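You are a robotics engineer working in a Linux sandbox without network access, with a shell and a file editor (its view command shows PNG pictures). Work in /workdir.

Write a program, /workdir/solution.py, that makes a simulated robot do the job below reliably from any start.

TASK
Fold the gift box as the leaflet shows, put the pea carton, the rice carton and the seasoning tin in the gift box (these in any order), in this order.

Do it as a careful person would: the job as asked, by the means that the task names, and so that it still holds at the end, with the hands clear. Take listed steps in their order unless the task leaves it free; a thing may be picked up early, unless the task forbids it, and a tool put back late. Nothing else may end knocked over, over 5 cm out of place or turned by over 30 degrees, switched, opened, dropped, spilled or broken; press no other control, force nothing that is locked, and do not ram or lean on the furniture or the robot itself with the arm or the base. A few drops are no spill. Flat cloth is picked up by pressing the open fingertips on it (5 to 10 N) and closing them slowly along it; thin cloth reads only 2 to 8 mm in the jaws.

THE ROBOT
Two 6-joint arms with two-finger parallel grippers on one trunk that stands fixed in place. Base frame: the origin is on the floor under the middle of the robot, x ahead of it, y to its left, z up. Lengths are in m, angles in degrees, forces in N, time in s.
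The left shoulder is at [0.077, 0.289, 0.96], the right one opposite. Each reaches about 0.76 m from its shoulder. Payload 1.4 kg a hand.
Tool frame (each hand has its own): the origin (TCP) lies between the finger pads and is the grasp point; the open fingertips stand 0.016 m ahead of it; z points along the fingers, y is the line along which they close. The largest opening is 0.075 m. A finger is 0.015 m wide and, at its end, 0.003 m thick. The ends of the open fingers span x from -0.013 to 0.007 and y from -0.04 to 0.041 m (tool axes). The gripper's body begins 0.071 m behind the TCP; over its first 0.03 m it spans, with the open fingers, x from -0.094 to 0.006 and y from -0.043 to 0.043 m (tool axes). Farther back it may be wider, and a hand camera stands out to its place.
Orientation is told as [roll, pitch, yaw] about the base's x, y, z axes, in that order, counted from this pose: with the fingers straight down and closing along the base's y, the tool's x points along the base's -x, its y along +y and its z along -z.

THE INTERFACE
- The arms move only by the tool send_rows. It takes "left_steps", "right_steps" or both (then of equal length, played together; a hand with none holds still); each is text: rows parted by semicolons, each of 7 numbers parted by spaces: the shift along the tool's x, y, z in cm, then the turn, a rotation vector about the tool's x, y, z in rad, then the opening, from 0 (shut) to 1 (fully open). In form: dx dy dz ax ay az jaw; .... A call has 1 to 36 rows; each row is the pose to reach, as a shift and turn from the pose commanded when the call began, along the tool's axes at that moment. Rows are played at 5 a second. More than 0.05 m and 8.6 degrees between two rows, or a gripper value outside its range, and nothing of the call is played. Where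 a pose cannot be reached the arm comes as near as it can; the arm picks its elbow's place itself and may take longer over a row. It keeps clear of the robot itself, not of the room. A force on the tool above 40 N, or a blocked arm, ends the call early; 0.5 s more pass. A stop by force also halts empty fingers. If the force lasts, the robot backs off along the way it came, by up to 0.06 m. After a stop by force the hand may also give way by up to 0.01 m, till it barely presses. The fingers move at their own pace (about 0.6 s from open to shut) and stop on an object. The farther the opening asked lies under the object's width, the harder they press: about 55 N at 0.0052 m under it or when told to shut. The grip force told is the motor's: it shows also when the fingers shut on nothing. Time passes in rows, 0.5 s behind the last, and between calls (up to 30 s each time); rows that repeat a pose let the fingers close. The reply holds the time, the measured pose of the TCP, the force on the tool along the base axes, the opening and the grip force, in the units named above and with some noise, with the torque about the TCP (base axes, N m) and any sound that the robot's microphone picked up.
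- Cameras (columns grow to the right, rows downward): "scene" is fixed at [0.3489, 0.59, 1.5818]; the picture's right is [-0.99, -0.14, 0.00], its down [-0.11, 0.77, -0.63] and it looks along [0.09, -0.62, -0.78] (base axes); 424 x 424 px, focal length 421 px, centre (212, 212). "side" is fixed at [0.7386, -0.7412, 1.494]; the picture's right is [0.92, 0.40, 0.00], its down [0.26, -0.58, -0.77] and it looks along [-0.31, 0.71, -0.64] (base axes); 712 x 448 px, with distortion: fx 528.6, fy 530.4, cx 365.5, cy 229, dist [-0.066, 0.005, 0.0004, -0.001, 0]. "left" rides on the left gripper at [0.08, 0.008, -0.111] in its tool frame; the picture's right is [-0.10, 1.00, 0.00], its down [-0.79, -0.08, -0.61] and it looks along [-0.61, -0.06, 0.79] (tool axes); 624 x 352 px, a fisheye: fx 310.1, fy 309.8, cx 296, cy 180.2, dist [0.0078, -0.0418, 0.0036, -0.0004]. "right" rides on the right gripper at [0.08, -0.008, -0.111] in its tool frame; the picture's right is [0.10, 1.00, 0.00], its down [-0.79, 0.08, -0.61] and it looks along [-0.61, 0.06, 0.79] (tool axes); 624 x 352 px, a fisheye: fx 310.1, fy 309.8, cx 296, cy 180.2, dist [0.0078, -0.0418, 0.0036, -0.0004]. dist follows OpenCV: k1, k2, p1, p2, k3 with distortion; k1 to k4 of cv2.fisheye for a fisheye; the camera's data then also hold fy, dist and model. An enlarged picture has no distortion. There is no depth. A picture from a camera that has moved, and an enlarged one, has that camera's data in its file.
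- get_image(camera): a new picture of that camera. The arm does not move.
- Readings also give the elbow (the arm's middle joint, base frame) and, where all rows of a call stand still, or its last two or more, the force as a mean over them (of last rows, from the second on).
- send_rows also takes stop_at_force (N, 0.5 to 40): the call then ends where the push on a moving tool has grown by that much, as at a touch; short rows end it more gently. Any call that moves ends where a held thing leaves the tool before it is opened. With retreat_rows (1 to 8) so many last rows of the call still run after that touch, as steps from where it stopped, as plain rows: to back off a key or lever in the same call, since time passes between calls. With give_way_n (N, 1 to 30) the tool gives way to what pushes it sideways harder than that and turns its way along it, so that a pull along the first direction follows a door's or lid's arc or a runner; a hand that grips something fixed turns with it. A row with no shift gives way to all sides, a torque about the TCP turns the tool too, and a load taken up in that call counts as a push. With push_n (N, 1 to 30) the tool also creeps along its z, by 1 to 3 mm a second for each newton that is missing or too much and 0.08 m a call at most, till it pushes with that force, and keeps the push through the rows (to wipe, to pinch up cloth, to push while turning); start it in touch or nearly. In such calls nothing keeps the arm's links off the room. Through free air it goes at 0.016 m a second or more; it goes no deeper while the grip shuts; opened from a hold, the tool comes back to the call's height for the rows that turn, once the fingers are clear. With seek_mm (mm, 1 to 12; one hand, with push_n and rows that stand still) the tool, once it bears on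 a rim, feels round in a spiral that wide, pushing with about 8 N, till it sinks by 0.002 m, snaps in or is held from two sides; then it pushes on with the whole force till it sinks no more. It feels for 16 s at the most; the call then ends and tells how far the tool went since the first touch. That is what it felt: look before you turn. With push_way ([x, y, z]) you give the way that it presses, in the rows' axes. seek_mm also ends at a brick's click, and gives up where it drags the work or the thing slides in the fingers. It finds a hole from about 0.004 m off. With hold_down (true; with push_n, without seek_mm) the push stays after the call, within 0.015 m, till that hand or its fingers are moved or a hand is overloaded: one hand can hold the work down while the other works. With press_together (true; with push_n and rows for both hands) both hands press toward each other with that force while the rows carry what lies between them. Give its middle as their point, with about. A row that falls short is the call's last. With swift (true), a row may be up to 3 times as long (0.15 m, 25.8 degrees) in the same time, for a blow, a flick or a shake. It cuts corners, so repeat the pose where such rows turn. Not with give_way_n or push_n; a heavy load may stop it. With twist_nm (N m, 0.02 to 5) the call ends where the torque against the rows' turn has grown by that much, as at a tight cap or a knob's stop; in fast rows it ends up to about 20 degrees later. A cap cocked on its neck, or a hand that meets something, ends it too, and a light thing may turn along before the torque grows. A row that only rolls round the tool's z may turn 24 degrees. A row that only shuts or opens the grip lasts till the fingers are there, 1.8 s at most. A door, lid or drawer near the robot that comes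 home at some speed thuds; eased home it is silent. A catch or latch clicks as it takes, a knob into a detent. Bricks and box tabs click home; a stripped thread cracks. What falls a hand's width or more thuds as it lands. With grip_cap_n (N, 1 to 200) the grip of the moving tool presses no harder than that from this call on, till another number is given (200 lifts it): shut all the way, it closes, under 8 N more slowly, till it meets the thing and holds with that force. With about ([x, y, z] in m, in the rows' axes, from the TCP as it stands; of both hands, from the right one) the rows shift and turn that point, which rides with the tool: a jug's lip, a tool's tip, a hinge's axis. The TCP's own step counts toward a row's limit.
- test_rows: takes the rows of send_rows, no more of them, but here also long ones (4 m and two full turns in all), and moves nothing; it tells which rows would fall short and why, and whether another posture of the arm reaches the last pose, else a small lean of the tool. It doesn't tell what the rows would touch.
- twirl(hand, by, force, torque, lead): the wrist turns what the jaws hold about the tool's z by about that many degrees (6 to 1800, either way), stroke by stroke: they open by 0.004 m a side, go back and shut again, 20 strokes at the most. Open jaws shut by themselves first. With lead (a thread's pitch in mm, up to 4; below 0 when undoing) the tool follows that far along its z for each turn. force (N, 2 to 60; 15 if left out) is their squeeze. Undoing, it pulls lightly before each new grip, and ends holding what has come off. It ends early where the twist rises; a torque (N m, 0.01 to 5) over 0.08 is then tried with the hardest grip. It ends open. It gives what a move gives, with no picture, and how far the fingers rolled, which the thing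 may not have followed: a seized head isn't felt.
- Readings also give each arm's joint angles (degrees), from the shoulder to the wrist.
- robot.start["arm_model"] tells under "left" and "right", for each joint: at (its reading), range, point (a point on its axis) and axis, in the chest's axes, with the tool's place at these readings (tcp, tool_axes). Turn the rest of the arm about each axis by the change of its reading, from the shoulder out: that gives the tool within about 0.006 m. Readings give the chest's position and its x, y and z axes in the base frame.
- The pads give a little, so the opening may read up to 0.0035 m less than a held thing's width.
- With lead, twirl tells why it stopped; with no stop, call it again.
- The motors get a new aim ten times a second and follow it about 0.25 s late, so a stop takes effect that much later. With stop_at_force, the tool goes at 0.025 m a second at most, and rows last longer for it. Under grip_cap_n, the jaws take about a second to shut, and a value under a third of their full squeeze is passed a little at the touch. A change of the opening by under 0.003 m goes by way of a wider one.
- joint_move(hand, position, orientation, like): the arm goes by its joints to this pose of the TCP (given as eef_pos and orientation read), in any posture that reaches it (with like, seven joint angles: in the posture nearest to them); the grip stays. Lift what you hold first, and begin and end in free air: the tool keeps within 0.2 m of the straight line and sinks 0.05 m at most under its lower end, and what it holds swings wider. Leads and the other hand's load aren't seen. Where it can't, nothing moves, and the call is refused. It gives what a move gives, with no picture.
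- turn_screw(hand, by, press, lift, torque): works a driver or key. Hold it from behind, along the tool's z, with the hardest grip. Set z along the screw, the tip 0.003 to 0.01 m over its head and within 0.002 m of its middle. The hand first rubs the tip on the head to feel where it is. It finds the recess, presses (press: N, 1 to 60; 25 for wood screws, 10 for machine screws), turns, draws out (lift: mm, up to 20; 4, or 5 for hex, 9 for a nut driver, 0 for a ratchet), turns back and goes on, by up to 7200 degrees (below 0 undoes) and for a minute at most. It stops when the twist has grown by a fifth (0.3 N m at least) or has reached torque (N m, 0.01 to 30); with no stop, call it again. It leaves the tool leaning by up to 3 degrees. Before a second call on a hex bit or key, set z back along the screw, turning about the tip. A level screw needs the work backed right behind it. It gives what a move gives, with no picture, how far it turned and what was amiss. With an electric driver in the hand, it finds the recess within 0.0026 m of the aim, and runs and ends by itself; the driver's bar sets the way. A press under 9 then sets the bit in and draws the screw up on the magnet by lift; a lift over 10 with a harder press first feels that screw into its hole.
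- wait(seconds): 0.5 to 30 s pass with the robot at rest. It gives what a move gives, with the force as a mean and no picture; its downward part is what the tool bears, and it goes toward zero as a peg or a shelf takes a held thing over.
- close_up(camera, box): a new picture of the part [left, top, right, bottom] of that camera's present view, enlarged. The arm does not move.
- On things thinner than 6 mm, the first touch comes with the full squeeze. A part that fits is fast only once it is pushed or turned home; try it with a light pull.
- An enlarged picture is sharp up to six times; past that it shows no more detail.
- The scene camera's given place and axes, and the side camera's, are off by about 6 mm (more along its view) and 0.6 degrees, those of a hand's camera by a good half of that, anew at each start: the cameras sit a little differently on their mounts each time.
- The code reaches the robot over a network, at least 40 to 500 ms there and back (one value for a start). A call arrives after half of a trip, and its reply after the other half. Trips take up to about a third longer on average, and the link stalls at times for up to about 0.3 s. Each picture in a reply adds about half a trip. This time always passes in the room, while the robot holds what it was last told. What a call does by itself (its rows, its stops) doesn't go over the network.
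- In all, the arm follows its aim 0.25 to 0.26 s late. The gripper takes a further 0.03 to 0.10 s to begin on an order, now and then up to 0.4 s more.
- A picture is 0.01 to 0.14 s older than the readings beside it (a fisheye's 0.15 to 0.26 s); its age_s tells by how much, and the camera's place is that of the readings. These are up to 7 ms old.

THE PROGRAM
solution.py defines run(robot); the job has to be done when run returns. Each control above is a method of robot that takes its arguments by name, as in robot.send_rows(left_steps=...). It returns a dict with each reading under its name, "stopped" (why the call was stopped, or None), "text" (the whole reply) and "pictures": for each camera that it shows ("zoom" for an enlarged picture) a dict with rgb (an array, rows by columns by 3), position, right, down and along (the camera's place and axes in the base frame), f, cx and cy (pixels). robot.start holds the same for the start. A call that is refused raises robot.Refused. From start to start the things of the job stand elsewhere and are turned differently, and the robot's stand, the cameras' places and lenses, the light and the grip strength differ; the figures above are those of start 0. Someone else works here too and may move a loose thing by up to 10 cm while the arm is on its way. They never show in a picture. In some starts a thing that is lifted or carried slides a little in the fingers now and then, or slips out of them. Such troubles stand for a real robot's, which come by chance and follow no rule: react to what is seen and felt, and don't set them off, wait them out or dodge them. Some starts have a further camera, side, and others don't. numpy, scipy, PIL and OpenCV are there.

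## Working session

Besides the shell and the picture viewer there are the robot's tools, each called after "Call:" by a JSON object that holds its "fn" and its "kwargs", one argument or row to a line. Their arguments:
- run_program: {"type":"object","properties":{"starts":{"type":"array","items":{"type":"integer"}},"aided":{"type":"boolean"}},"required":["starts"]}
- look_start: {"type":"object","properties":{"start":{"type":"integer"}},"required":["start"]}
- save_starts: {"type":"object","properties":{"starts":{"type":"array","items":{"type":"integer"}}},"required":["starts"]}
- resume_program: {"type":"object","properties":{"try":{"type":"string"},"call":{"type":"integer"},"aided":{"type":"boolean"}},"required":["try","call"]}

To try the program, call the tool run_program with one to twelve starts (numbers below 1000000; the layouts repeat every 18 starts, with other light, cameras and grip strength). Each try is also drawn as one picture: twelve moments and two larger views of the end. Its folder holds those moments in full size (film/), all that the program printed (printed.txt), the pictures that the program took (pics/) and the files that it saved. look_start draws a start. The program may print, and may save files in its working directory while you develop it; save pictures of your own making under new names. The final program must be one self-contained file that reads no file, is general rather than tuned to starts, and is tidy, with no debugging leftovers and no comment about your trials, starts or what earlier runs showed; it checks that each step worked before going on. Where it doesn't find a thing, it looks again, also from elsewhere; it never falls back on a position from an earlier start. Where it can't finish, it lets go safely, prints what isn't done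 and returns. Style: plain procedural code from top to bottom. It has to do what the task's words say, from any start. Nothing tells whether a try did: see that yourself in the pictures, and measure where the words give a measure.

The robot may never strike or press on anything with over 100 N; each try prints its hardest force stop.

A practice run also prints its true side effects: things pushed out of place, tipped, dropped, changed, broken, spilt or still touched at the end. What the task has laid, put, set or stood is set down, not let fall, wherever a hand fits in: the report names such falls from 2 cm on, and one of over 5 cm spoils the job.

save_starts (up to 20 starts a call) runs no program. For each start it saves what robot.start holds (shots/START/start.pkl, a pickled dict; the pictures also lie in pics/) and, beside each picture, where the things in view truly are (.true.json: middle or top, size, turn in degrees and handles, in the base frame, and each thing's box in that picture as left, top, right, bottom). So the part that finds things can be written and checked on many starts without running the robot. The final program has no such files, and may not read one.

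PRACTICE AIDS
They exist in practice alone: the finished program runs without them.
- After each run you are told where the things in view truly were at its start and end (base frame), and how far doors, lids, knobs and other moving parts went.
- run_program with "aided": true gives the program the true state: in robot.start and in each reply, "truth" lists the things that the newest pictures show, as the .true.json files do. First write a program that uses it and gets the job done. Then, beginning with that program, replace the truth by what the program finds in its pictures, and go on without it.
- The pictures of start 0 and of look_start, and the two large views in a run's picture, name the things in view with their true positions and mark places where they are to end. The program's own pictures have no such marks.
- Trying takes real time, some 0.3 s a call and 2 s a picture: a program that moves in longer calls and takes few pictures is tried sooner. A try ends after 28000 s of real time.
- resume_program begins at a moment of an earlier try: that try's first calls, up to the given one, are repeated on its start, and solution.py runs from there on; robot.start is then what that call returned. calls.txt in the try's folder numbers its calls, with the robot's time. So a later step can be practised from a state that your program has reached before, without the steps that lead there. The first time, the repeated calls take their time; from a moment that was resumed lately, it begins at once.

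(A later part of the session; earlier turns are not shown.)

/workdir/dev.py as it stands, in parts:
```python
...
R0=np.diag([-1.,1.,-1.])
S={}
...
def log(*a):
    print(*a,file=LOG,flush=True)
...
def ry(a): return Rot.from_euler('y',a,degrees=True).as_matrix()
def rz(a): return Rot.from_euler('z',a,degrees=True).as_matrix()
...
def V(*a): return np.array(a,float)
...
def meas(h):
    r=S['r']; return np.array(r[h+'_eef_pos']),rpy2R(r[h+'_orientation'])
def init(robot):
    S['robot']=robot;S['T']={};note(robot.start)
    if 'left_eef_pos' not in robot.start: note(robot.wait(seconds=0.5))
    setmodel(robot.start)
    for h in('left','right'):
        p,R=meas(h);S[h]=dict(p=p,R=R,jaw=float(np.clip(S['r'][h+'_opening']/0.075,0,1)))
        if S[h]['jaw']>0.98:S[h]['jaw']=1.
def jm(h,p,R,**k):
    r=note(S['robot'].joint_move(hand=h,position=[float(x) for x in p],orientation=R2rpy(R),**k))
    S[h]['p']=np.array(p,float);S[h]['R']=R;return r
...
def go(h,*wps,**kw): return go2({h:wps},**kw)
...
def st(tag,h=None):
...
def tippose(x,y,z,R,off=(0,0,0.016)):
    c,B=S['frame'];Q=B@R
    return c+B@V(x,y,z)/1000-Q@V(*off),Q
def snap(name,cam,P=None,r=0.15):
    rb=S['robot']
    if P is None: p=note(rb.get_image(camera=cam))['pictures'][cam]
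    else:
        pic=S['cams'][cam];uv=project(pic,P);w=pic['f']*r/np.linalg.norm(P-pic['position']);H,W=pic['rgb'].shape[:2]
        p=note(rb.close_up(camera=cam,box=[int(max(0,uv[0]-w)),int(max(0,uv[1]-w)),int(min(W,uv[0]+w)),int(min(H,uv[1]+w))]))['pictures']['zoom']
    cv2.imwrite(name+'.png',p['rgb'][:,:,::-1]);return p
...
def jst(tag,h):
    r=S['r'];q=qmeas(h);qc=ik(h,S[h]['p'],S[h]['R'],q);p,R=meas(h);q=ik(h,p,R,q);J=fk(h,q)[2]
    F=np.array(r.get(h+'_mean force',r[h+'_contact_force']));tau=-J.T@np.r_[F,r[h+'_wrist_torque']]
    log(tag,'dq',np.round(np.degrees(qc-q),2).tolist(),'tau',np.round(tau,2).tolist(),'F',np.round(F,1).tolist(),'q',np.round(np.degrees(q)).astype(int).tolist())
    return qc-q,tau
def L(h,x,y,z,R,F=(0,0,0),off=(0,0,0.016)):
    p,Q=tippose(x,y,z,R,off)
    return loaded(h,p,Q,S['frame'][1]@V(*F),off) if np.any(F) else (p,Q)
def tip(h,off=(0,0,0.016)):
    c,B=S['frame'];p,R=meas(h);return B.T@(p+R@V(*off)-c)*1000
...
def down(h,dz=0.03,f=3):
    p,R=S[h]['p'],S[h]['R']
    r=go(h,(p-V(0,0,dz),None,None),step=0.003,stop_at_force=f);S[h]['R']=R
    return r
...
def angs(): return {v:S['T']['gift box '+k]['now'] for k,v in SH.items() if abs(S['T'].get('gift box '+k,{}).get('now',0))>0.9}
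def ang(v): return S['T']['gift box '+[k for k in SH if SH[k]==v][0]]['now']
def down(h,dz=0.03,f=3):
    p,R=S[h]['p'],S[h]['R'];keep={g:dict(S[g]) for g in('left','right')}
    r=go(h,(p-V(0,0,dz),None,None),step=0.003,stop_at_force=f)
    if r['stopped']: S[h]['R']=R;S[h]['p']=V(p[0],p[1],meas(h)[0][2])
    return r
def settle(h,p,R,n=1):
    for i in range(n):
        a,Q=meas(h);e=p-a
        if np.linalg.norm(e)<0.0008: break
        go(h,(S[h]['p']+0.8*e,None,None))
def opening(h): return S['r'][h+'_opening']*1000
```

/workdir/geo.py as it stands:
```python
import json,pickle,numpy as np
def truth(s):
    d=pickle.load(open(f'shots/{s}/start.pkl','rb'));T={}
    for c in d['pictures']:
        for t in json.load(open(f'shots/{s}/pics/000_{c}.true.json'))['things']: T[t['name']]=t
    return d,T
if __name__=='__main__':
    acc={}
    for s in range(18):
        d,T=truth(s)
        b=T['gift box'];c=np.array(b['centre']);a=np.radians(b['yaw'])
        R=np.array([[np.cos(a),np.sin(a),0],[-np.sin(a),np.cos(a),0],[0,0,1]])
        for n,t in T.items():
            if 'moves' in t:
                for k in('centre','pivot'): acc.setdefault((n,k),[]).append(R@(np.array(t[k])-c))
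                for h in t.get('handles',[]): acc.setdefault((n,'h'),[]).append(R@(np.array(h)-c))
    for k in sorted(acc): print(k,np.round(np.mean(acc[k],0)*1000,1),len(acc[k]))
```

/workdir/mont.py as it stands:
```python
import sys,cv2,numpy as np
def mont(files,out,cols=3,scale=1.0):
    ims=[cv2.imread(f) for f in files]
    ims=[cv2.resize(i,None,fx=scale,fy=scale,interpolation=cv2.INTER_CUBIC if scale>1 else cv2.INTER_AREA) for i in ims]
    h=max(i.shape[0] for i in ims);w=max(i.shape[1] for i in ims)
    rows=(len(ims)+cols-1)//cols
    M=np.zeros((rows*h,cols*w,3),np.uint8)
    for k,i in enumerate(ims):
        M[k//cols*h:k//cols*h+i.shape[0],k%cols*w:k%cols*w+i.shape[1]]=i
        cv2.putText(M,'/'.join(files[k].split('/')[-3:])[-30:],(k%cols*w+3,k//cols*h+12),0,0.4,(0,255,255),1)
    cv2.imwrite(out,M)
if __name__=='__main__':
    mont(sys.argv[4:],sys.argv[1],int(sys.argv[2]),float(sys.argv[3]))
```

View /workdir/v/b.png

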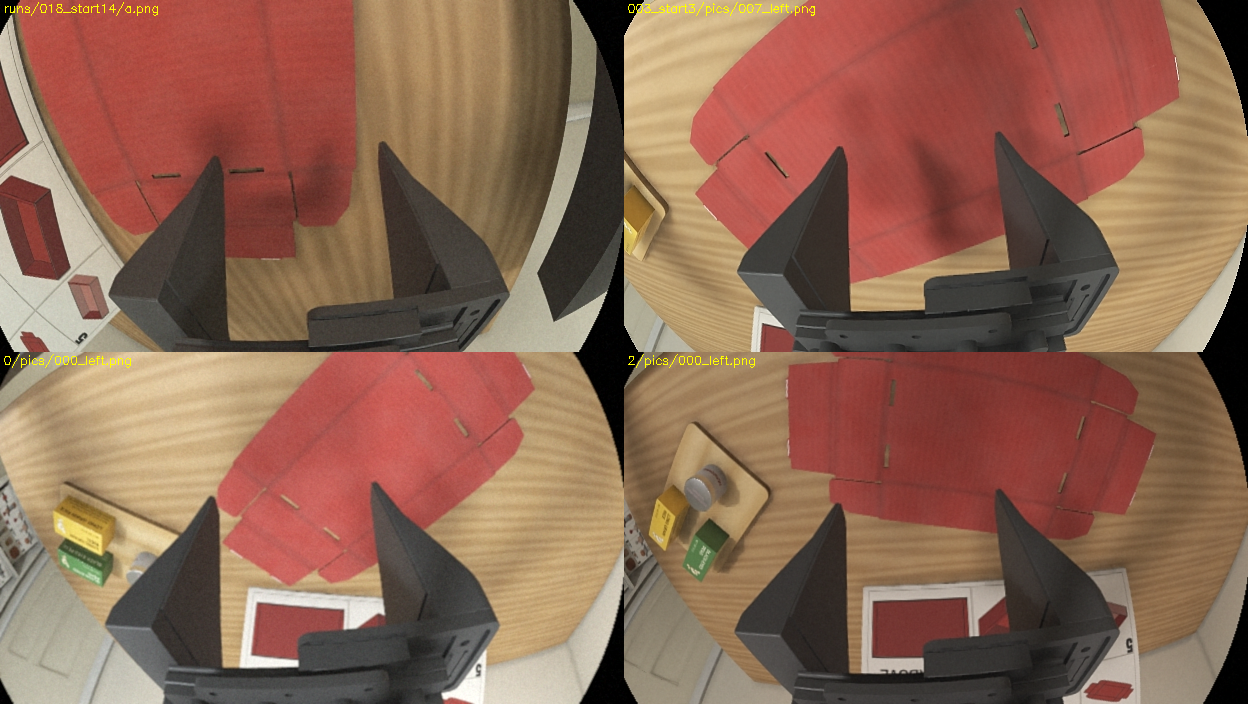

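```bash
cd /workdir; cat >> dev.py <<'E'
Z=V(0,0,1)
def frame(want):
    "box frame from truth, Y axis nearest to the heading want (deg)"
    b=S['T']['gift box'];a=(b['yaw']-want+90)%180-90+want
    S['frame']=(V(b['centre'][0],b['centre'][1],0.74),rz(a-90));return S['frame']
def LR(n,sg,a,pitch=0):
    "tool axes in the box frame: closing line along n (outward=sg*tool y), leaning inward by a"
    n=V(*n,0);t=np.radians(a);z=-np.cos(t)*Z+np.sin(t)*n;y=sg*(np.cos(t)*n+np.sin(t)*Z)
    return np.array([np.cross(y,z),y,z]).T@ry(pitch)
def lean(h,n,sg):
    c,B=S['frame'];y=sg*(B.T@meas(h)[1])[:,1];return np.degrees(np.arcsin(y[2]))
def FT(s,o): return (0,s*o/2000,0.016)
def drag(h,at,toc,tohead,want,tyaw,N=12):
    c,B=frame(want);head=np.degrees(np.arctan2(B[1,1],B[0,1]));turn=tohead-head
    p=c+B@V(*at,0)/1000;R=rz(tyaw-turn/2)@R0
    jm(h,p+Z*0.09,R);go(h,(p+Z*0.03,R,1));down(h);p0=S[h]['p'].copy()
    q=V(*toc,0.74)+rz(turn)@B@V(*at,0)/1000;q[2]=p0[2]
    go(h,(None,None,None),(None,None,None),(None,None,None),(None,None,None),(None,None,None),push_n=N)
    go(h,(q,rz(turn)@R,None),(None,None,None),step=0.012,turn=4,push_n=N);st('dragged',h)
    go(h,(S[h]['p']+Z*0.07,None,None));jm(h,S[h]['p'],S[h]['R']);st('after')
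E
cat > e2.py <<'E'
def pinch(h,E,n,sg,tilt,N=22,cap=12,rate=7):
    RR=lambda a: LR(n,sg,a);E=V(*E,0)+V(*n,0)*5;a0=-2.3;o=75
    jm(h,*tippose(E[0],E[1],75,RR(a0),FT(sg,o)));go(h,(*tippose(E[0],E[1],14,RR(a0),FT(sg,o)),1),step=0.015)
    settle(h,*tippose(E[0],E[1],14,RR(a0),FT(sg,o)))
    down(h);P=tip(h);l=[lean(h,n,sg)]
    go(h,*[(*L(h,*P,RR(a0),(0,0,-f)),1) for f in(2,5,8,11,14,17,20,23,26,28,28,28)]);a0=lean(h,n,sg);l.append(a0)
    P=tip(h,FT(-sg,38));go(h,*[(*L(h,*P,RR(a0),(0,0,-28),FT(-sg,38)),1)]*2);l.append(lean(h,n,sg))
    go(h,(None,None,0),(None,None,0),(None,None,0),grip_cap_n=cap);l.append(lean(h,n,sg))
    o=opening(h);P=tip(h,FT(-sg,o));log('pinch',o,P.round(1),np.round(l,1),S['r'][h+'_contact_force'],angs())
    A=np.linspace(a0,tilt,int(np.ceil((tilt-a0)/rate))+1)[1:]
    if o>60:
        go(h,*[(*L(h,*P,RR(a),(0,0,-N),FT(-sg,o)),0) for a in A],turn=25,step=0.1,swift=True);o=opening(h)
        log('  tilted',o,tip(h,FT(-sg,o)).round(),round(lean(h,n,sg)),S['r'][h+'_contact_force'],angs())
    else: tilt=a0
    P=tip(h);go(h,(None,None,1),grip_cap_n=200)
    p,R=meas(h);go(h,(p,R,1),step=0.01,turn=3);go(h,(p+Z*0.04-R[:,2]*0.03,R,1));log('  rest',angs())
def gripfold(h,X,Y,n,sg,th,to,b=45,w=24):
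    RR=lambda a: LR(n,sg,a);n3=V(*n,0);H=V(X,Y,1.5);t=np.radians(th)
    b=min(b,90-th)
    d=np.clip((53*np.sin(t)-4)/np.sin(np.radians(90-b))-3,0,35)
    E=H+53*(n3*np.cos(t)+Z*np.sin(t));ax=n3*np.sin(np.radians(b))+Z*np.cos(np.radians(b))
    up=-n3*np.cos(np.radians(b))+Z*np.sin(np.radians(b))
    if th<40:
        P=E+n3*10;P[2]=18
        jm(h,*tippose(*(P+Z*50),RR(-b),FT(sg,w)));go(h,(*tippose(*P,RR(-b),FT(sg,w)),w/75),step=0.015);settle(h,*tippose(*P,RR(-b),FT(sg,w)))
        down(h);z=tip(h,FT(sg,w))[2];log('  table',z)
        P=E-ax*d-up*2;P[2]=z+2
        go(h,(*tippose(*(E+n3*10)[:2],z+2,RR(-b),FT(sg,w)),None),(*tippose(*P,RR(-b),FT(sg,w)),None),(None,None,None),step=0.005);st('under',h)
    else:
        d=35
        jm(h,*tippose(*(E+ax*30),RR(-b)));go(h,(None,None,0.6),(*tippose(*(E-ax*d),RR(-b)),0.6),step=0.012)
    off=(0,0,0.016+(53-d)/1000)
    go(h,(*tippose(*H,RR(-b),off),0),(None,None,0),(None,None,0),(None,None,0),step=0.004);st('grip',h)
    go(h,*[(*L(h,*H,RR(a),(0,0,-3),off),0) for a in np.linspace(-b,to-90,int((to-90+b)/6)+2)[1:]],(None,None,0));st('over%d'%to,h);jst('',h)
    go(h,*[(*L(h,*H,RR(a),(0,0,-1),off),0) for a in np.linspace(to-90,max(to-125,-40),6)[1:]]);st('back',h)
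    go(h,(None,None,0.7));p,R=meas(h);go(h,(p-R[:,2]*0.07,R,None));log('  rest',angs())
def run(robot):
    init(robot);S['cams']=robot.start['pictures'];h='left'
    jm('right',V(0.25,-0.35,0.98),R0)
    drag(h,(0,0),(0.33,0.30),45,90,0)
    drag(h,(0,0),(0.33,0.30),0,45,0)
    for X in(-69,69):
        n=(np.sign(X),0);sg=-np.sign(X)
        c,B=frame(0);P=c+B@V(X,0,0)/1000
        w=min('BF',key=lambda k:np.linalg.norm(S['T']['gift box '+{'B':'back','F':'front'}[k]+' wall']['centre']-P))
        for k in range(4):
            frame(0);th=np.radians(ang(w))
            if ang(w)>18:break
            pinch(h,(n[0]*(69+53*np.cos(th)+1.5*np.sin(th)),0),n,sg,45)
        snap('p%d'%X,'left')
        if ang(w)<10: continue
        for to in(90,110,125,135):
            frame(0);gripfold(h,X,0,n,sg,ang(w),to)
            if ang(w)>88:break
    jm(h,*tippose(0,0,150,LR((1,0),-1,0)));snap('a','left');snap('b','scene',c,0.25);st('end')
E
cat dev.py e2.py > solution.py
```

```text
(no output)
```

Call:
{"fn": "run_program", "kwargs": {
  "starts": [14],
  "aided": true
}}

```text
start 14: the program ran to its end; ended at 196 s after 104 calls; force stops 1, the hardest at 40 N; side effects: none; picture: runs/019_start14/film.png
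truly, at the start (base frame, m): gift box middle [0.41, 0.142, 0.741], turned -94.0 degrees; pea carton middle [0.53, -0.313, 0.772], turned -153.0 degrees; gift box inside top [0.414, 0.142, 0.743], turned -94.0 degrees; rice carton middle [0.492, -0.238, 0.772], turned -153.0 degrees; seasoning tin middle [0.615, -0.223, 0.772], turned 117.0 degrees; gift box front wall middle [0.314, 0.149, 0.741], turned to 0.0 degrees (shut 90.0, open 0.0); gift box right front ear middle [0.306, 0.008, 0.741], turned to 0.0 degrees (shut 90.0, open 0.0); gift box right outer wall middle [0.401, 0.003, 0.741], turned to 0.0 degrees (shut 90.0, open 0.0); gift box right wall top middle [0.399, -0.027, 0.741], turned to 0.0 degrees (shut 90.0, open 0.0); gift box right inner wall middle [0.397, -0.056, 0.741], turned to 0.0 degrees (shut 90.0, open 0.0); gift box back wall middle [0.505, 0.136, 0.741], turned to 0.0 degrees (shut 90.0, open 0.0); gift box right back ear middle [0.495, -0.004, 0.741], turned to 0.0 degrees (shut 90.0, open 0.0); gift box left front ear middle [0.325, 0.289, 0.741], turned to 0.0 degrees (shut 90.0, open 0.0); gift box left outer wall middle [0.419, 0.282, 0.741], turned to 0.0 degrees (shut 90.0, open 0.0); gift box left wall top middle [0.421, 0.312, 0.741], turned to 0.0 degrees (shut 90.0, open 0.0); gift box left back ear middle [0.513, 0.277, 0.741], turned to 0.0 degrees (shut 90.0, open 0.0)
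truly, at the end (base frame, m): gift box middle [0.382, 0.277, 0.741], turned -100.0 degrees; pea carton middle [0.53, -0.313, 0.772], turned -153.0 degrees; gift box inside top [0.386, 0.276, 0.743], turned -100.0 degrees; rice carton middle [0.492, -0.238, 0.772], turned -153.0 degrees; seasoning tin middle [0.615, -0.223, 0.772], turned 117.0 degrees; gift box front wall middle [0.288, 0.293, 0.742], turned to 0.2 degrees (shut 90.0, open 0.0); gift box back wall middle [0.476, 0.261, 0.742], turned to 0.1 degrees (shut 90.0, open 0.0); gift box right outer wall middle [0.358, 0.139, 0.742], turned to 0.2 degrees (shut 90.0, open 0.0); gift box left outer wall middle [0.406, 0.415, 0.742], turned to 0.1 degrees (shut 90.0, open 0.0); gift box right front ear middle [0.265, 0.155, 0.742], turned to 0.5 degrees (shut 90.0, open 0.0); gift box right wall top middle [0.353, 0.11, 0.742], turned to -0.1 degrees (shut 90.0, open 0.0); gift box right back ear middle [0.451, 0.122, 0.742], turned to 0.3 degrees (shut 90.0, open 0.0); gift box left front ear middle [0.313, 0.432, 0.742], turned to 0.2 degrees (shut 90.0, open 0.0); gift box left back ear middle [0.499, 0.399, 0.742], turned to 0.2 degrees (shut 90.0, open 0.0); gift box left wall top middle [0.411, 0.444, 0.742], turned to -0.0 degrees (shut 90.0, open 0.0); gift box right inner wall middle [0.348, 0.081, 0.742], turned to 0.0 degrees (shut 90.0, open 0.0)
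truly, parts that move: gift box front wall turns from 90 (shut) to 0 (open) degrees: 0 at the start, 0 to 0.4 on the way, 0.2 at the end; gift box right front ear turns from 90 (shut) to 0 (open) degrees: 0 at the start, 0 to 0.5 on the way, 0.5 at the end; gift box right outer wall turns from 90 (shut) to 0 (open) degrees: 0 at the start, 0 to 0.5 on the way, 0.2 at the end; gift box right wall top turns from 90 (shut) to 0 (open) degrees: 0 at the start, -0.1 to 0 on the way, -0.1 at the end; gift box right inner wall turns from 90 (shut) to 0 (open) degrees: 0 at the start, 0 to 0 on the way, 0 at the end; gift box back wall turns from 90 (shut) to 0 (open) degrees: 0 at the start, 0 to 0.2 on the way, 0.1 at the end; gift box right back ear turns from 90 (shut) to 0 (open) degrees: 0 at the start, 0 to 0.3 on the way, 0.3 at the end; gift box left front ear turns from 90 (shut) to 0 (open) degrees: 0 at the start, 0 to 0.2 on the way, 0.2 at the end
```

```bash
cd /workdir; cat $(ls -d runs/* | tail -1)/log.txt
```

```text
dragged box [395, 243, 741] y-97 t0  | l tip [-41.8, 129.8, 1.7] lag [-46.5, 21.1, 3.8] F [3, -6, 15] o74.8
after   box [388, 249, 741] y-97 t0 
dragged box [389, 269, 741] y-99 t0  | l tip [-32.9, 26.1, 1.0] lag [-29.3, 16.3, 4.5] F [1, -5, 14] o75.1
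after   box [388, 270, 741] y-99 t0 
pinch 67.0 [-59.7   2.6   1.8] [-2.3 -2.3 -1.3 -2.3] [0.4, -0.5, 24.4] {}
  tilted 22.9 [-56.   2.  -4.] 40 [-1.3, -0.9, 16.7] {}
  rest {}
   !! ['stopped in row 1 (left hand): the force on the tool passed its limit at 40 N (the readings are from after the ']
pinch 65.8 [-53.2   0.6   7. ] [-2.4 -2.2 -1.2 -3.3] [0.7, -0.8, 0.6] {}
  tilted 29.6 [-58.   3.  -3.] 42 [-1.3, -1.8, 17.0] {}
  rest {}
pinch 66.4 [-60.2   2.9   2.1] [-2.5 -2.3 -1.3 -2.1] [-0.6, -0.4, 25.9] {}
  tilted 36.5 [-56.   1.  -4.] 41 [-0.2, -1.0, 17.6] {}
  rest {}
pinch 66.4 [-61.    2.8   1.9] [-2.3 -2.2 -1.4 -1.9] [-0.4, -0.8, 24.7] {}
  tilted 32.5 [-57.   2.  -4.] 40 [-1.0, -1.0, 15.2] {}
  rest {}
pinch 55.1 [69.1  5.2 -2.3] [-2.2 -2.5 -2.  -0.4] [-1.6, -0.3, 27.3] {}
  rest {}
pinch 55.7 [68.7  1.9 -2.8] [-1.9 -2.4 -1.6 -0.6] [0.2, 0.5, 25.7] {}
  rest {}
pinch 53.1 [70.9  2.8 -2.2] [-2.  -2.4 -1.9 -0.4] [0.0, 0.2, 25.9] {}
  rest {}
pinch 56.800000000000004 [68.8  4.6 -2.1] [-1.9 -2.3 -1.5 -0.2] [0.1, -0.6, 26.6] {}
  rest {}
end     box [382, 277, 741] y-100 t0 rf=0
```

```bash
cd /workdir; ls runs/019_start14/pics; python3 - <<'E'
from geo import truth
d,T=truth(14)
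import json
for k in('gift box','gift box front wall','gift box right front ear','gift box right inner wall','gift box right wall top','gift box inside'): print(json.dumps(T[k]))
print(open('runs/019_start14/pics/'+sorted(__import__('os').listdir('runs/019_start14/pics'))[-4]).read()[:900] if 0 else '')
E
cat runs/019_start14/pics/$(ls runs/019_start14/pics | grep left.json | tail -1); python3 mont.py v/b.png 2 1 runs/019_start14/p-69.png runs/019_start14/p69.png runs/019_start14/a.png
```

```text
000_left.json
000_left.png
000_right.json
000_right.png
000_scene.json
000_scene.png
000_side.json
000_side.png
079_left.json
079_left.png
128_left.json
128_left.png
130_left.json
130_left.png
131_zoom.json
131_zoom.png
{"name": "gift box", "centre": [0.41, 0.142, 0.741], "size": [0.226, 0.138, 0.003], "yaw": -94.0, "tilt": 0, "foot_top_z": [0.74, 0.743], "box": [331, 171, 425, 247]}
{"name": "gift box front wall", "centre": [0.314, 0.149, 0.741], "moves": "turns", "axis": [0.07, 1.0, 0.0], "pivot": [0.341, 0.147, 0.741], "now": 0.0, "shut_open": [90.0, 0.0], "box": [313, 165, 379, 223]}
{"name": "gift box right front ear", "centre": [0.306, 0.008, 0.741], "handles": [[0.309, -0.018, 0.741]], "moves": "turns", "axis": [-1.0, 0.07, 0.0], "pivot": [0.306, 0.039, 0.741], "now": 0.0, "shut_open": [90.0, 0.0], "box": [304, 215, 330, 239]}
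{"name": "gift box right inner wall", "centre": [0.397, -0.056, 0.741], "handles": [[0.395, -0.074, 0.741]], "moves": "turns", "axis": [-1.0, 0.07, 0.0], "pivot": [0.398, -0.03, 0.741], "now": 0.0, "shut_open": [90.0, 0.0], "box": [305, 240, 365, 280]}
{"name": "gift box right wall top", "centre": [0.399, -0.027, 0.741], "moves": "turns", "axis": [-1.0, 0.07, 0.0], "pivot": [0.399, -0.023, 0.741], "now": 0.0, "shut_open": [90.0, 0.0], "box": [317, 239, 365, 264]}
{"name": "gift box inside", "top": [0.414, 0.142, 0.743], "size": [0.182, 0.111], "yaw": -94.0}

{"position": [0.3615, 0.1991, 1.0139], "right": [-0.963, 0.2693, 0.0059], "down": [0.2173, 0.7638, 0.6078], "along": [0.1592, 0.5865, -0.7941], "f": 310.1, "cx": 296.0, "cy": 180.2, "fy": 309.8, "dist": [0.0078, -0.0418, 0.0036, -0.0004], "model": "fisheye", "age_s": 0.193}
```

View /workdir/v/b.png

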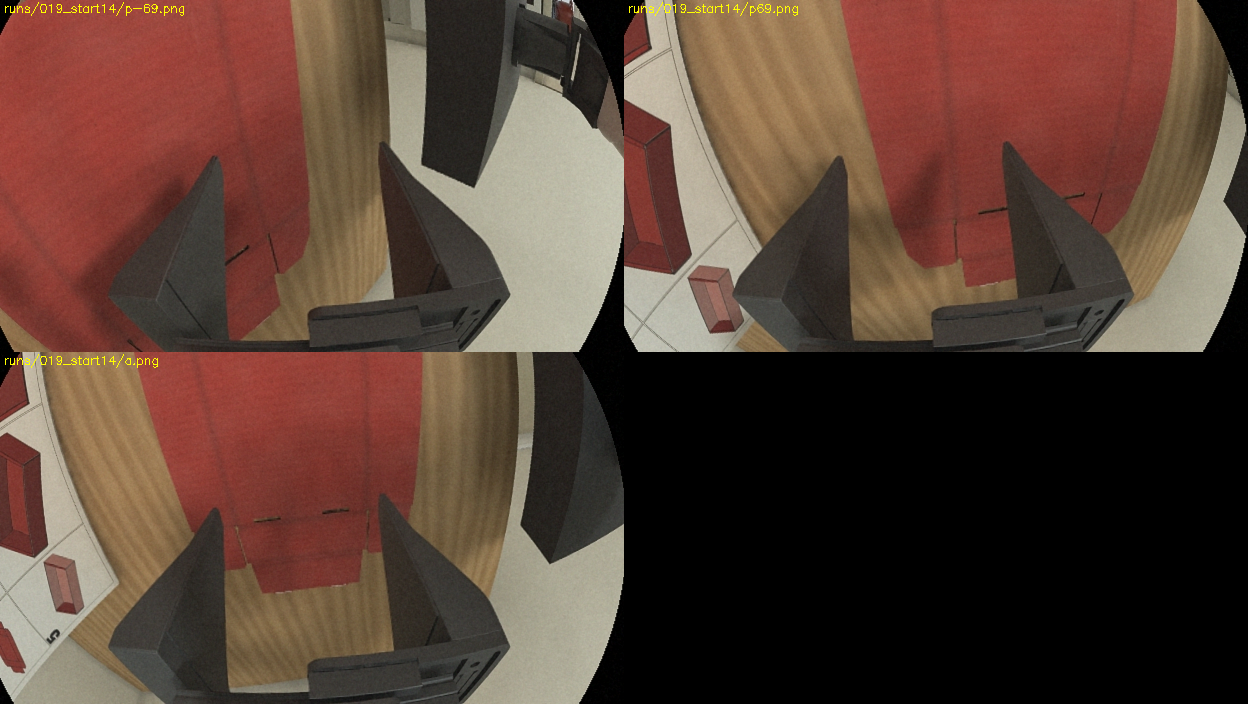

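```bash
cd /workdir; cat > vis.py <<'E'
import numpy as np, cv2
from scipy.spatial.transform import Rotation
TABLE=740.
def vec(*a): return np.array(a,float)
def shift(x=0,y=0,z=0):
    T=np.eye(4);T[:3,3]=x,y,z;return T
def turn(axis,deg):
    c,s=np.cos(np.radians(deg)),np.sin(np.radians(deg));i,j={'x':(1,2),'y':(2,0),'z':(0,1)}[axis]
    T=np.eye(4);T[i,i]=T[j,j]=c;T[i,j]=-s;T[j,i]=s;return T
def apply(T,P): return np.asarray(P,float)@T[:3,:3].T+T[:3,3]
inv=np.linalg.inv
def camera_pose(pic):
    T=np.eye(4);T[:3,:3]=Rotation.from_matrix(np.array([pic['right'],pic['down'],pic['along']]).T).as_matrix();T[:3,3]=1000*np.asarray(pic['position']);return T
def pixels(pic,Q):
    x,y,z=Q[...,0],Q[...,1],Q[...,2]
    if pic.get('model')=='fisheye':
        r=np.hypot(x,y)+1e-9;t=np.arctan2(r,z);k=pic['dist'];t2=t*t
        s=np.where(t<1.3,t*(1+t2*(k[0]+t2*(k[1]+t2*(k[2]+t2*k[3])))),9)/r;u,v=x*s,y*s
    else:
        z=np.maximum(z,1e-3);u,v=x/z,y/z
        if 'dist' in pic:
            k1,k2,p1,p2,k3=pic['dist'];r2=np.minimum(u*u+v*v,3);g=1+r2*(k1+r2*(k2+r2*k3))
            u,v=u*g+2*p1*u*v+p2*(r2+2*u*u),v*g+p1*(r2+2*v*v)+2*p2*u*v
    return np.stack([pic['cx']+pic['f']*u-OFF,pic['cy']+pic.get('fy',pic['f'])*v-OFF],-1)
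OFF=0.5
def sample(img,uv):
    m=np.clip(uv,-9,9999).astype(np.float32)
    return cv2.remap(img,m[...,0],m[...,1],cv2.INTER_LINEAR,borderValue=(np.nan,)*3)
CREASES=['wall+','wall-','ear++','ear+-','ear-+','ear--','end+','end-','top+','top-','inner+','inner-']
SG={1:'+',-1:'-'}
def rect(x0,x1,y0,y1): return [(x0,y0),(x1,y0),(x1,y1),(x0,y1)]
EAR=[(0,0),(50,0),(50,47),(38,61),(0,61)]
def panels(a):
    "list of (name, frame in the box, outline); mid plane of the card is z=0 of a frame"
    base=shift(z=1.5);out=[('floor',base,rect(-69,69,-113,113))]
    for s in(1,-1):
        side=np.diag([s,1.,1,1]);wall=base@side@shift(69)@turn('y',-a['wall'+SG[s]])
        out.append(('wall'+SG[s],wall,rect(0,53,-110,110)))
        for e in(1,-1):
            n='ear'+SG[s]+SG[e];out.append((n,wall@np.diag([1.,e,1,1])@shift(2,110)@turn('x',a[n]),EAR))
        end=base@np.diag([1.,s,1,1])@shift(0,113)@turn('x',a['end'+SG[s]]);top=end@shift(0,53)@turn('x',a['top'+SG[s]]);inner=top@shift(0,7)@turn('x',a['inner'+SG[s]])
        out+=[('end'+SG[s],end,rect(-69,69,0,53)),('top'+SG[s],top,rect(-66,66,0,7)),('inner'+SG[s],inner,rect(-66,66,0,51))]
    return out
def flat(): return dict.fromkeys(CREASES,0.)
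def outline_points(parts,eye,step=5):
    "points on the edges that the eye sees against something else"
    idx,loc,tan,out=[],[],[],[]
    for i,(_,T,poly) in enumerate(parts):
        e=apply(inv(T),eye);poly=np.array(poly,float)
        for p,q in zip(poly,np.roll(poly,-1,0)):
            L=np.linalg.norm(q-p);t=(q-p)/L;n=vec(t[1],-t[0]);k=max(1,int(L/step))
            side=np.sign(n@(e[:2]-p));face=np.sign(e[2]);z=-1.5*face if side>0 else 1.5*face
            for f in(np.arange(k)+.5)/k:
                idx.append(i);loc.append([*(p+f*(q-p)),z]);tan.append([*t,0]);out.append([*n,np.sign(z)])
    return np.array(idx),np.array(loc),np.array(tan),np.array(out)
def place(parts,idx,loc):
    T=np.array([p[1] for p in parts])[idx]
    return np.einsum('nij,nj->ni',T[:,:3,:3],loc)+T[:,:3,3]
def first_hit(parts,eye,P):
    "for rays from the eye through P: the panel met first (-1 for none) and where (1 is at P)"
    best=np.full(len(P),np.inf);who=np.full(len(P),-1)
    for i,(_,T,poly) in enumerate(parts):
        W=inv(T);e=apply(W,eye);d=apply(W,P)-e;poly=np.array(poly,float);edge=np.roll(poly,-1,0)-poly
        for z in(-1.5,0,1.5):
            t=(z-e[2])/np.where(abs(d[:,2])<1e-9,1e-9,d[:,2]);h=e[:2]+t[:,None]*d[:,:2]
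            rel=h[:,None]-poly;ok=(t>0)&(t<best)&(edge[:,0]*rel[...,1]-edge[:,1]*rel[...,0]>=0).all(1)
            best[ok]=t[ok];who[ok]=i
    return who,best
def edge_points(pic,C,parts):
    "C: box to camera. Visible silhouette points with their pixels and outward normals"
    eye=inv(C)[:3,3];idx,loc,tan,out=outline_points(parts,eye)
    P=place(parts,idx,loc);t=place(parts,idx,loc+tan)-P;o=place(parts,idx,loc+out)-P
    n=np.cross(t,P-eye);n/=np.linalg.norm(n,axis=1,keepdims=True)+1e-9;n*=np.sign((n*o).sum(1))[:,None]
    px=np.linalg.norm(P-eye,axis=1,keepdims=True)/pic['f']
    free=(first_hit(parts,eye,P+n*px*1.0)[0]<0)&(first_hit(parts,eye,P+n*px*4)[0]<0)
    uv=pixels(pic,apply(C,P));d=pixels(pic,apply(C,P+t))-uv;L=np.linalg.norm(d,axis=1)+1e-9
    nrm=np.stack([d[:,1],-d[:,0]],1)/L[:,None];nrm*=np.sign(((pixels(pic,apply(C,P+n))-uv)*nrm).sum(1))[:,None]
    H,W=pic['rgb'].shape[:2];ok=free&(uv>3).all(1)&(uv<[W-4,H-4]).all(1)
    return idx[ok],loc[ok],uv[ok],nrm[ok],np.minimum(1,L[ok]*5/4)
def find_edges(img,uv,nrm,reach):
    "how far along each normal the card's red ends on something lighter; nan where it does not"
    s=np.arange(-reach-4,reach+4.1,1.);c=sample(img,uv[:,None]+s[None,:,None]*nrm[:,None])+4
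    red=np.log(c[...,0]*c[...,2]/c[...,1]**2);k=np.arange(3,len(s)-4)
    a,b=(c[:,k-2]+c[:,k-1])/2,(c[:,k+2]+c[:,k+3])/2
    ra,rb=np.log(a[...,0]*a[...,2]/a[...,1]**2),np.log(b[...,0]*b[...,2]/b[...,1]**2)
    lin=c[...,0]-2*c[...,1]+c[...,2];half=((a[...,0]-2*a[...,1]+a[...,2])+(b[...,0]-2*b[...,1]+b[...,2]))/2
    u,v=lin[:,k]-half,lin[:,k+1]-half
    ok=(ra>0.4)&(rb<0.3)&(ra-rb>0.45)&(b[...,1]>1.15*a[...,1])&(u>=0)&(v<0)
    at=np.where(ok,s[k]+u/np.where(ok,u-v,1),np.inf);d=at[np.arange(len(uv)),np.abs(at).argmin(1)]
    return np.where(np.isfinite(d),d,np.nan)
def fit_box(pic,box,angles,spread,loose={},reaches=(30,30,20,20,12,12,6,6,3,3),pivot=None,draw=None):
    """box: its pose in the frame of the readings. spread: doubt about (x,y,z,roll,pitch,yaw)"""
    img=cv2.GaussianBlur(pic['rgb'].astype(np.float32),(0,0),0.7);view=inv(camera_pose(pic));names=list(loose)
    sig=np.r_[spread,[loose[n] for n in names]];x=np.zeros(len(sig));pivot=box[:3,3] if pivot is None else pivot
    def state(x):
        D=np.eye(4);D[:3,:3]=Rotation.from_rotvec(np.r_[x[3:5],0],degrees=True).as_matrix()
        return shift(*(pivot+x[:3]))@D@shift(*-pivot)@box@turn('z',x[5]),{**angles,**{n:angles[n]+d for n,d in zip(names,x[6:])}}
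    for reach in reaches:
        T,a=state(x);idx,loc,uv,nrm,wt=edge_points(pic,view@T,panels(a))
        if len(idx)<10: return None
        d=find_edges(img,uv,nrm,reach);ok=~np.isnan(d)
        if ok.sum()<10: return None
        J=[]
        for k in range(len(x)):
            T2,a2=state(x+0.01*np.eye(len(x))[k]);J.append(((pixels(pic,apply(view@T2,place(panels(a2),idx[ok],loc[ok])))-uv[ok])*nrm[ok]).sum(1)/0.01)
        J=np.array(J).T;dx=np.zeros(len(x));sc=max(0.5,reach/6)
        for it in range(6):
            w=wt[ok]/(1+((d[ok]-J@dx)/(sc*(3 if it<2 else 1)))**2)/(3*sc)**2
            H=J.T@(J*w[:,None])+np.diag(sig**-2.);dx=np.linalg.solve(H,J.T@(w*d[ok])-x/sig**2)
        x+=dx
    T,a=state(x);res=d[ok]-J@dx
    if draw is not None:
        im=cv2.resize(pic['rgb'][:,:,::-1],None,fx=2,fy=2,interpolation=cv2.INTER_CUBIC);idx,loc,uv,nrm,wt=edge_points(pic,view@T,panels(a));d=find_edges(img,uv,nrm,3)
        for p,e in zip(uv,d): cv2.circle(im,tuple(np.round(p*2+.5).astype(int).tolist()),1,(0,255,0) if abs(e)<1 else (0,255,255) if abs(e)<3 else (255,0,0),-1)
        cv2.imwrite(draw,im)
    return dict(box=T,angles=a,x=x,good=int((abs(res)<1.2).sum()),seen=int(ok.sum()),n=len(ok),rms=float(np.sqrt(np.median(res**2))),sd=np.sqrt(np.diag(inv(H))))
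def load(path):
    import json
    p=json.load(open(path+'.json'));p={k:np.array(v) if isinstance(v,list) else v for k,v in p.items()};p['rgb']=cv2.imread(path+'.png')[:,:,::-1].copy();return p
def ortho(pic,T,xr,yr,z=3,res=0.5):
    xs=np.arange(xr[1],xr[0],-res);ys=np.arange(yr[1],yr[0],-res)
    P=np.stack([*np.meshgrid(xs,ys,indexing='ij'),np.full((len(xs),len(ys)),z)],-1)
    uv=pixels(pic,apply(inv(camera_pose(pic))@T,P)).astype(np.float32)
    return cv2.remap(pic['rgb'],uv[...,0],uv[...,1],cv2.INTER_CUBIC)
E
cat > t1.py <<'E'
from vis import *
from geo import truth
import time
np.set_printoptions(precision=1,suppress=True,linewidth=200)
acc=[]
for s in range(18):
    d,T=truth(s);b=T['gift box'];box=shift(b['centre'][0]*1000,b['centre'][1]*1000,TABLE)@turn('z',(b['yaw']-90+90)%180-90)
    pic=d['pictures']['left'];tcp=np.array(d['left_eef_pos'])*1000;t=time.time()
    f=fit_box(pic,box,flat(),[20,20,20,5,5,5],pivot=tcp,draw='v/f%d.png'%s)
    if f:
        print(s,f['x'],f['sd'],f['good'],f['seen'],f['n'],round(f['rms'],2),round(time.time()-t,1))
        if f['good']>90: acc.append(ortho(pic,f['box'],(-135,135),(-240,240),res=0.4))
A=np.array(acc,float);ok=(A[...,0]>1.15*A[...,2])[...,None]
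A=np.where(ok,A,np.nan);A=np.concatenate([A,A[:,::-1],A[:,:,::-1],A[:,::-1,::-1]]);M=np.nan_to_num(np.nanmedian(A[:,:340,:420],0)).astype(np.uint8)[:,:,::-1]
M=cv2.resize(M,None,fx=2.5,fy=2.5,interpolation=cv2.INTER_CUBIC)
for n,Tm,poly in panels(flat()):
    P=apply(Tm,np.c_[poly,np.zeros(len(poly))]);cv2.polylines(M,[np.round(np.c_[240-P[:,1],135-P[:,0]]*6.25+0.75).astype(np.int32)],True,(0,255,0),1)
cv2.imwrite('v/a.png',M)
E
python3 t1.py 2>&1 | grep -v Warn
```

```text
0 [3.4 7.3 3.2 2.4 1.4 2.4] [2.2 2.4 1.5 0.4 0.5 0.3] 149 174 204 0.51 0.2
1 [ 5.  -2.9  1.9  0.8  1.1  0.1] [2.  4.5 1.7 0.7 0.5 0.3] 137 165 189 0.46 0.2
2 [ 3.  -4.2  0.3  1.5 -1.2  3.3] [1.9 2.7 1.3 0.4 0.5 0.2] 138 177 204 0.53 0.2
3 [  9.  -11.5  -2.1   1.1  -2.5  -3.1] [1.4 3.1 1.5 0.6 0.3 0.3] 145 177 211 0.44 0.2
4 [0.3 5.5 2.9 0.7 2.8 0.3] [2.7 4.3 2.5 0.7 0.6 0.4] 87 114 190 0.36 0.2
5 [ 7.1 -5.6  2.3  0.8 -0.5  0.7] [0.9 3.2 2.8 0.5 0.4 0.4] 148 181 259 0.23 0.2
6 [ 0.8 -1.3  5.  -1.3  0.3  2.2] [1.4 3.3 1.7 0.5 0.4 0.3] 180 211 259 0.21 0.2
7 [ 2.  -8.8 -2.2  0.8  0.9 -0.5] [2.1 2.8 2.8 0.4 0.5 0.3] 177 193 259 0.31 0.2
8 [-0.4 -3.6 11.8  0.8  0.   1.3] [1.5 3.3 0.9 0.6 0.3 0.3] 142 170 199 0.47 0.2
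9 [10.8 -7.1 -2.2  0.1 -2.  -2.5] [1.9 1.8 1.5 0.3 0.5 0.2] 158 182 219 0.19 0.2
10 [ 10.4 -28.3   5.2  -0.4  -1.9  -4.1] [2.3 3.1 3.5 0.5 0.6 0.3] 165 192 258 0.14 0.2
11 [ 6.2  1.3  2.1  0.4  4.  -0.7] [1.4 2.8 2.  0.4 0.4 0.3] 179 201 259 0.15 0.2
12 [ 2.2  7.5  9.6  0.6  5.8 -0.1] [1.6 3.  1.8 0.4 0.3 0.3] 203 228 260 0.44 0.2
13 [ 0.5 -1.8  7.4  1.  -0.2  1.4] [1.6 3.2 1.8 0.5 0.4 0.2] 185 228 259 0.46 0.2
14 [ 0.1 -5.8  9.4 -3.3  0.8  1. ] [1.2 2.5 1.2 0.4 0.3 0.2] 177 220 259 0.46 0.2
15 [ 4.4 -9.6 -3.5 -0.3  0.8 -3.4] [4.  1.8 3.  0.3 0.8 0.2] 165 209 246 0.43 0.2
16 [-0.2  7.4  1.1 -2.  -3.  -3.1] [3.1 4.3 0.9 0.7 0.7 0.2] 111 132 149 0.32 0.2
17 [ 12.1 -22.3  -5.1  -0.1   1.7  -5.7] [2.9 2.4 2.3 0.4 0.6 0.2] 179 213 258 0.45 0.2
```

View /workdir/v/a.png

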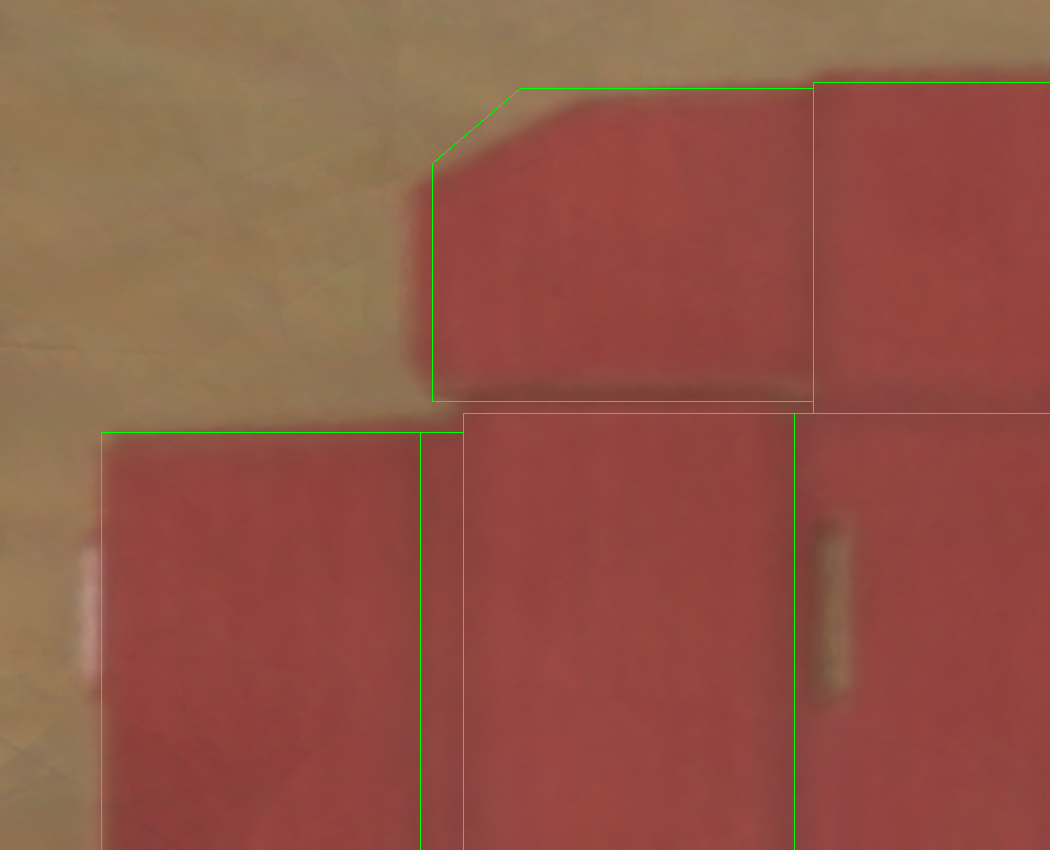

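```bash
cd /workdir; sed -i 's/^EAR=.*/EAR=[(2,0),(50,0),(48.5,37),(36,64),(2.5,64)]/; s/inner,rect(-66,66,0,51))/inner,[(-66,0),(66,0),(64,51),(-64,51)])/' vis.py; cat > t2.py <<'E'
from vis import *
import vis
from geo import truth
np.set_printoptions(precision=1,suppress=True,linewidth=200)
import sys
for vis.OFF in(0,0.5):
  rows=[];rms=[];X=[]
  for s in range(18):
    d,T=truth(s);b=T['gift box'];box=shift(b['centre'][0]*1000,b['centre'][1]*1000,TABLE)@turn('z',(b['yaw']-90+90)%180-90)
    pic=d['pictures']['left'];tcp=np.array(d['left_eef_pos'])*1000
    f=fit_box(pic,box,flat(),[20,20,20,5,5,5],pivot=tcp);rms.append(f['rms']);X.append(f['x'])
    img=cv2.GaussianBlur(pic['rgb'].astype(np.float32),(0,0),0.7);C=inv(camera_pose(pic))@f['box'];parts=panels(flat())
    idx,loc,uv,nrm,wt=edge_points(pic,C,parts);e=find_edges(img,uv,nrm,4);P=place(parts,idx,loc)
    mm=np.linalg.norm(apply(C,P),axis=1)/pic['f']
    rows+=[(parts[i][0].strip('+-'),round(abs(l[0])/8)*8 if parts[i][0][:3]!='wal' else 53,round(abs(l[1])/(8 if parts[i][0][:3]!='wal' else 40))*(8 if parts[i][0][:3]!='wal' else 40),v*m) for i,l,v,m in zip(idx,loc,e,mm) if abs(v)<4]
  print('OFF',vis.OFF,np.mean(rms),np.mean(X,0),np.std(X,0))
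D={}
for r in rows:D.setdefault(r[:3],[]).append(r[3])
print('; '.join('%s %d %d: %.1f'%(*k,np.median(D[k])) for k in sorted(D) if len(D[k])>15))
E
python3 t2.py 2>&1 | grep -v Warn
```

```text
OFF 0 0.21400045355256334 [ 2.5 -4.1  0.8  0.   0.1 -0.7] [4.1 8.4 4.3 1.2 2.1 2.4]
OFF 0.5 0.2128277744548279 [ 2.9 -3.7  1.2  0.1  0.1 -0.7] [4.1 8.4 4.3 1.2 2.1 2.4]
ear 0 64: -0.8; ear 8 64: -0.1; ear 16 64: 0.0; ear 24 64: 0.1; ear 32 64: -0.2; ear 40 48: -0.6; ear 40 56: -0.8; ear 40 64: -1.0; ear 48 0: 0.0; ear 48 8: -0.6; ear 48 16: -0.7; ear 48 24: -0.8; ear 48 32: -1.0; ear 48 40: -0.5; ear 48 48: -0.3; end 64 56: 1.0; inner 0 48: -0.0; inner 8 48: -0.1; inner 16 48: -0.1; inner 24 48: 0.4; inner 32 48: 0.9; inner 40 48: 0.9; inner 48 48: 0.7; inner 56 48: -0.1; inner 64 0: -0.0; inner 64 8: 0.0; inner 64 16: -0.1; inner 64 24: -0.1; inner 64 32: 0.1; inner 64 40: -0.0; inner 64 48: -0.4; top 64 0: -0.0; wall 53 0: -0.0; wall 53 40: -0.0; wall 53 80: -0.0; wall 53 120: -0.0
```

```bash
cd /workdir; sed -i 's/^EAR=.*/EAR=[(2.5,0),(49.6,0),(47.6,37),(35,64),(3,64)]/' vis.py; cat > t3.py <<'E'
from vis import *
np.set_printoptions(precision=1,suppress=True,linewidth=200)
M=np.eye(4);M[:3,:3]=np.array([[-.1,1,0],[-.79,-.08,-.61],[-.61,-.06,.79]]).T;M[:3,3]=80,8,-111
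for n in('128','130'):
    pic=load('runs/019_start14/pics/%s_left'%n);tool=camera_pose(pic)@inv(M);tip=apply(tool,[0,0,16])
    box=shift(382,277,TABLE)@turn('z',-10)
    f=fit_box(pic,box,flat(),[20,20,20,5,5,5],pivot=tip,draw='v/f%s.png'%n);print(f['x'],f['sd'],f['good'],f['n'],'tip read',apply(inv(box),tip),'true',apply(inv(f['box']),tip))
    print(pixels(pic,apply(inv(M),[[0,37.5,16],[0,-37.5,16],[7,37.5,16],[7,-37.5,16]])))
E
python3 t3.py; python3 - <<'E'
import cv2,numpy as np
out=[]
for s in range(18):
    im=cv2.imread('/workdir/shots/%d/pics/000_left.png'%s);out.append(cv2.resize(np.hstack([im[120:180,190:245],im[120:180,355:410]]),None,fx=3,fy=3,interpolation=cv2.INTER_CUBIC))
cv2.imwrite('/workdir/v/a.png',np.vstack([np.hstack(out[i:i+3]) for i in range(0,12,3)]))
E
```

```text
[-0.5  0.1  8.1 -2.3 -2.2  1. ] [1.1 2.3 1.4 0.3 0.4 0.1] 127 179 tip read [91.3  1.9 63.8] true [91.5  0.7 55.6]
[[371.4 144.3]
 [221.  157. ]
 [371.9 131.9]
 [217.8 145.2]]
[-0.6  1.   6.5 -2.3 -2.2  0.9] [2.  2.2 0.5 0.4 0.5 0.2] 131 160 tip read [  0.6  -1.  146.3] true [  1.   -1.7 139.8]
[[371.4 144.3]
 [221.  157. ]
 [371.9 131.9]
 [217.8 145.2]]
```

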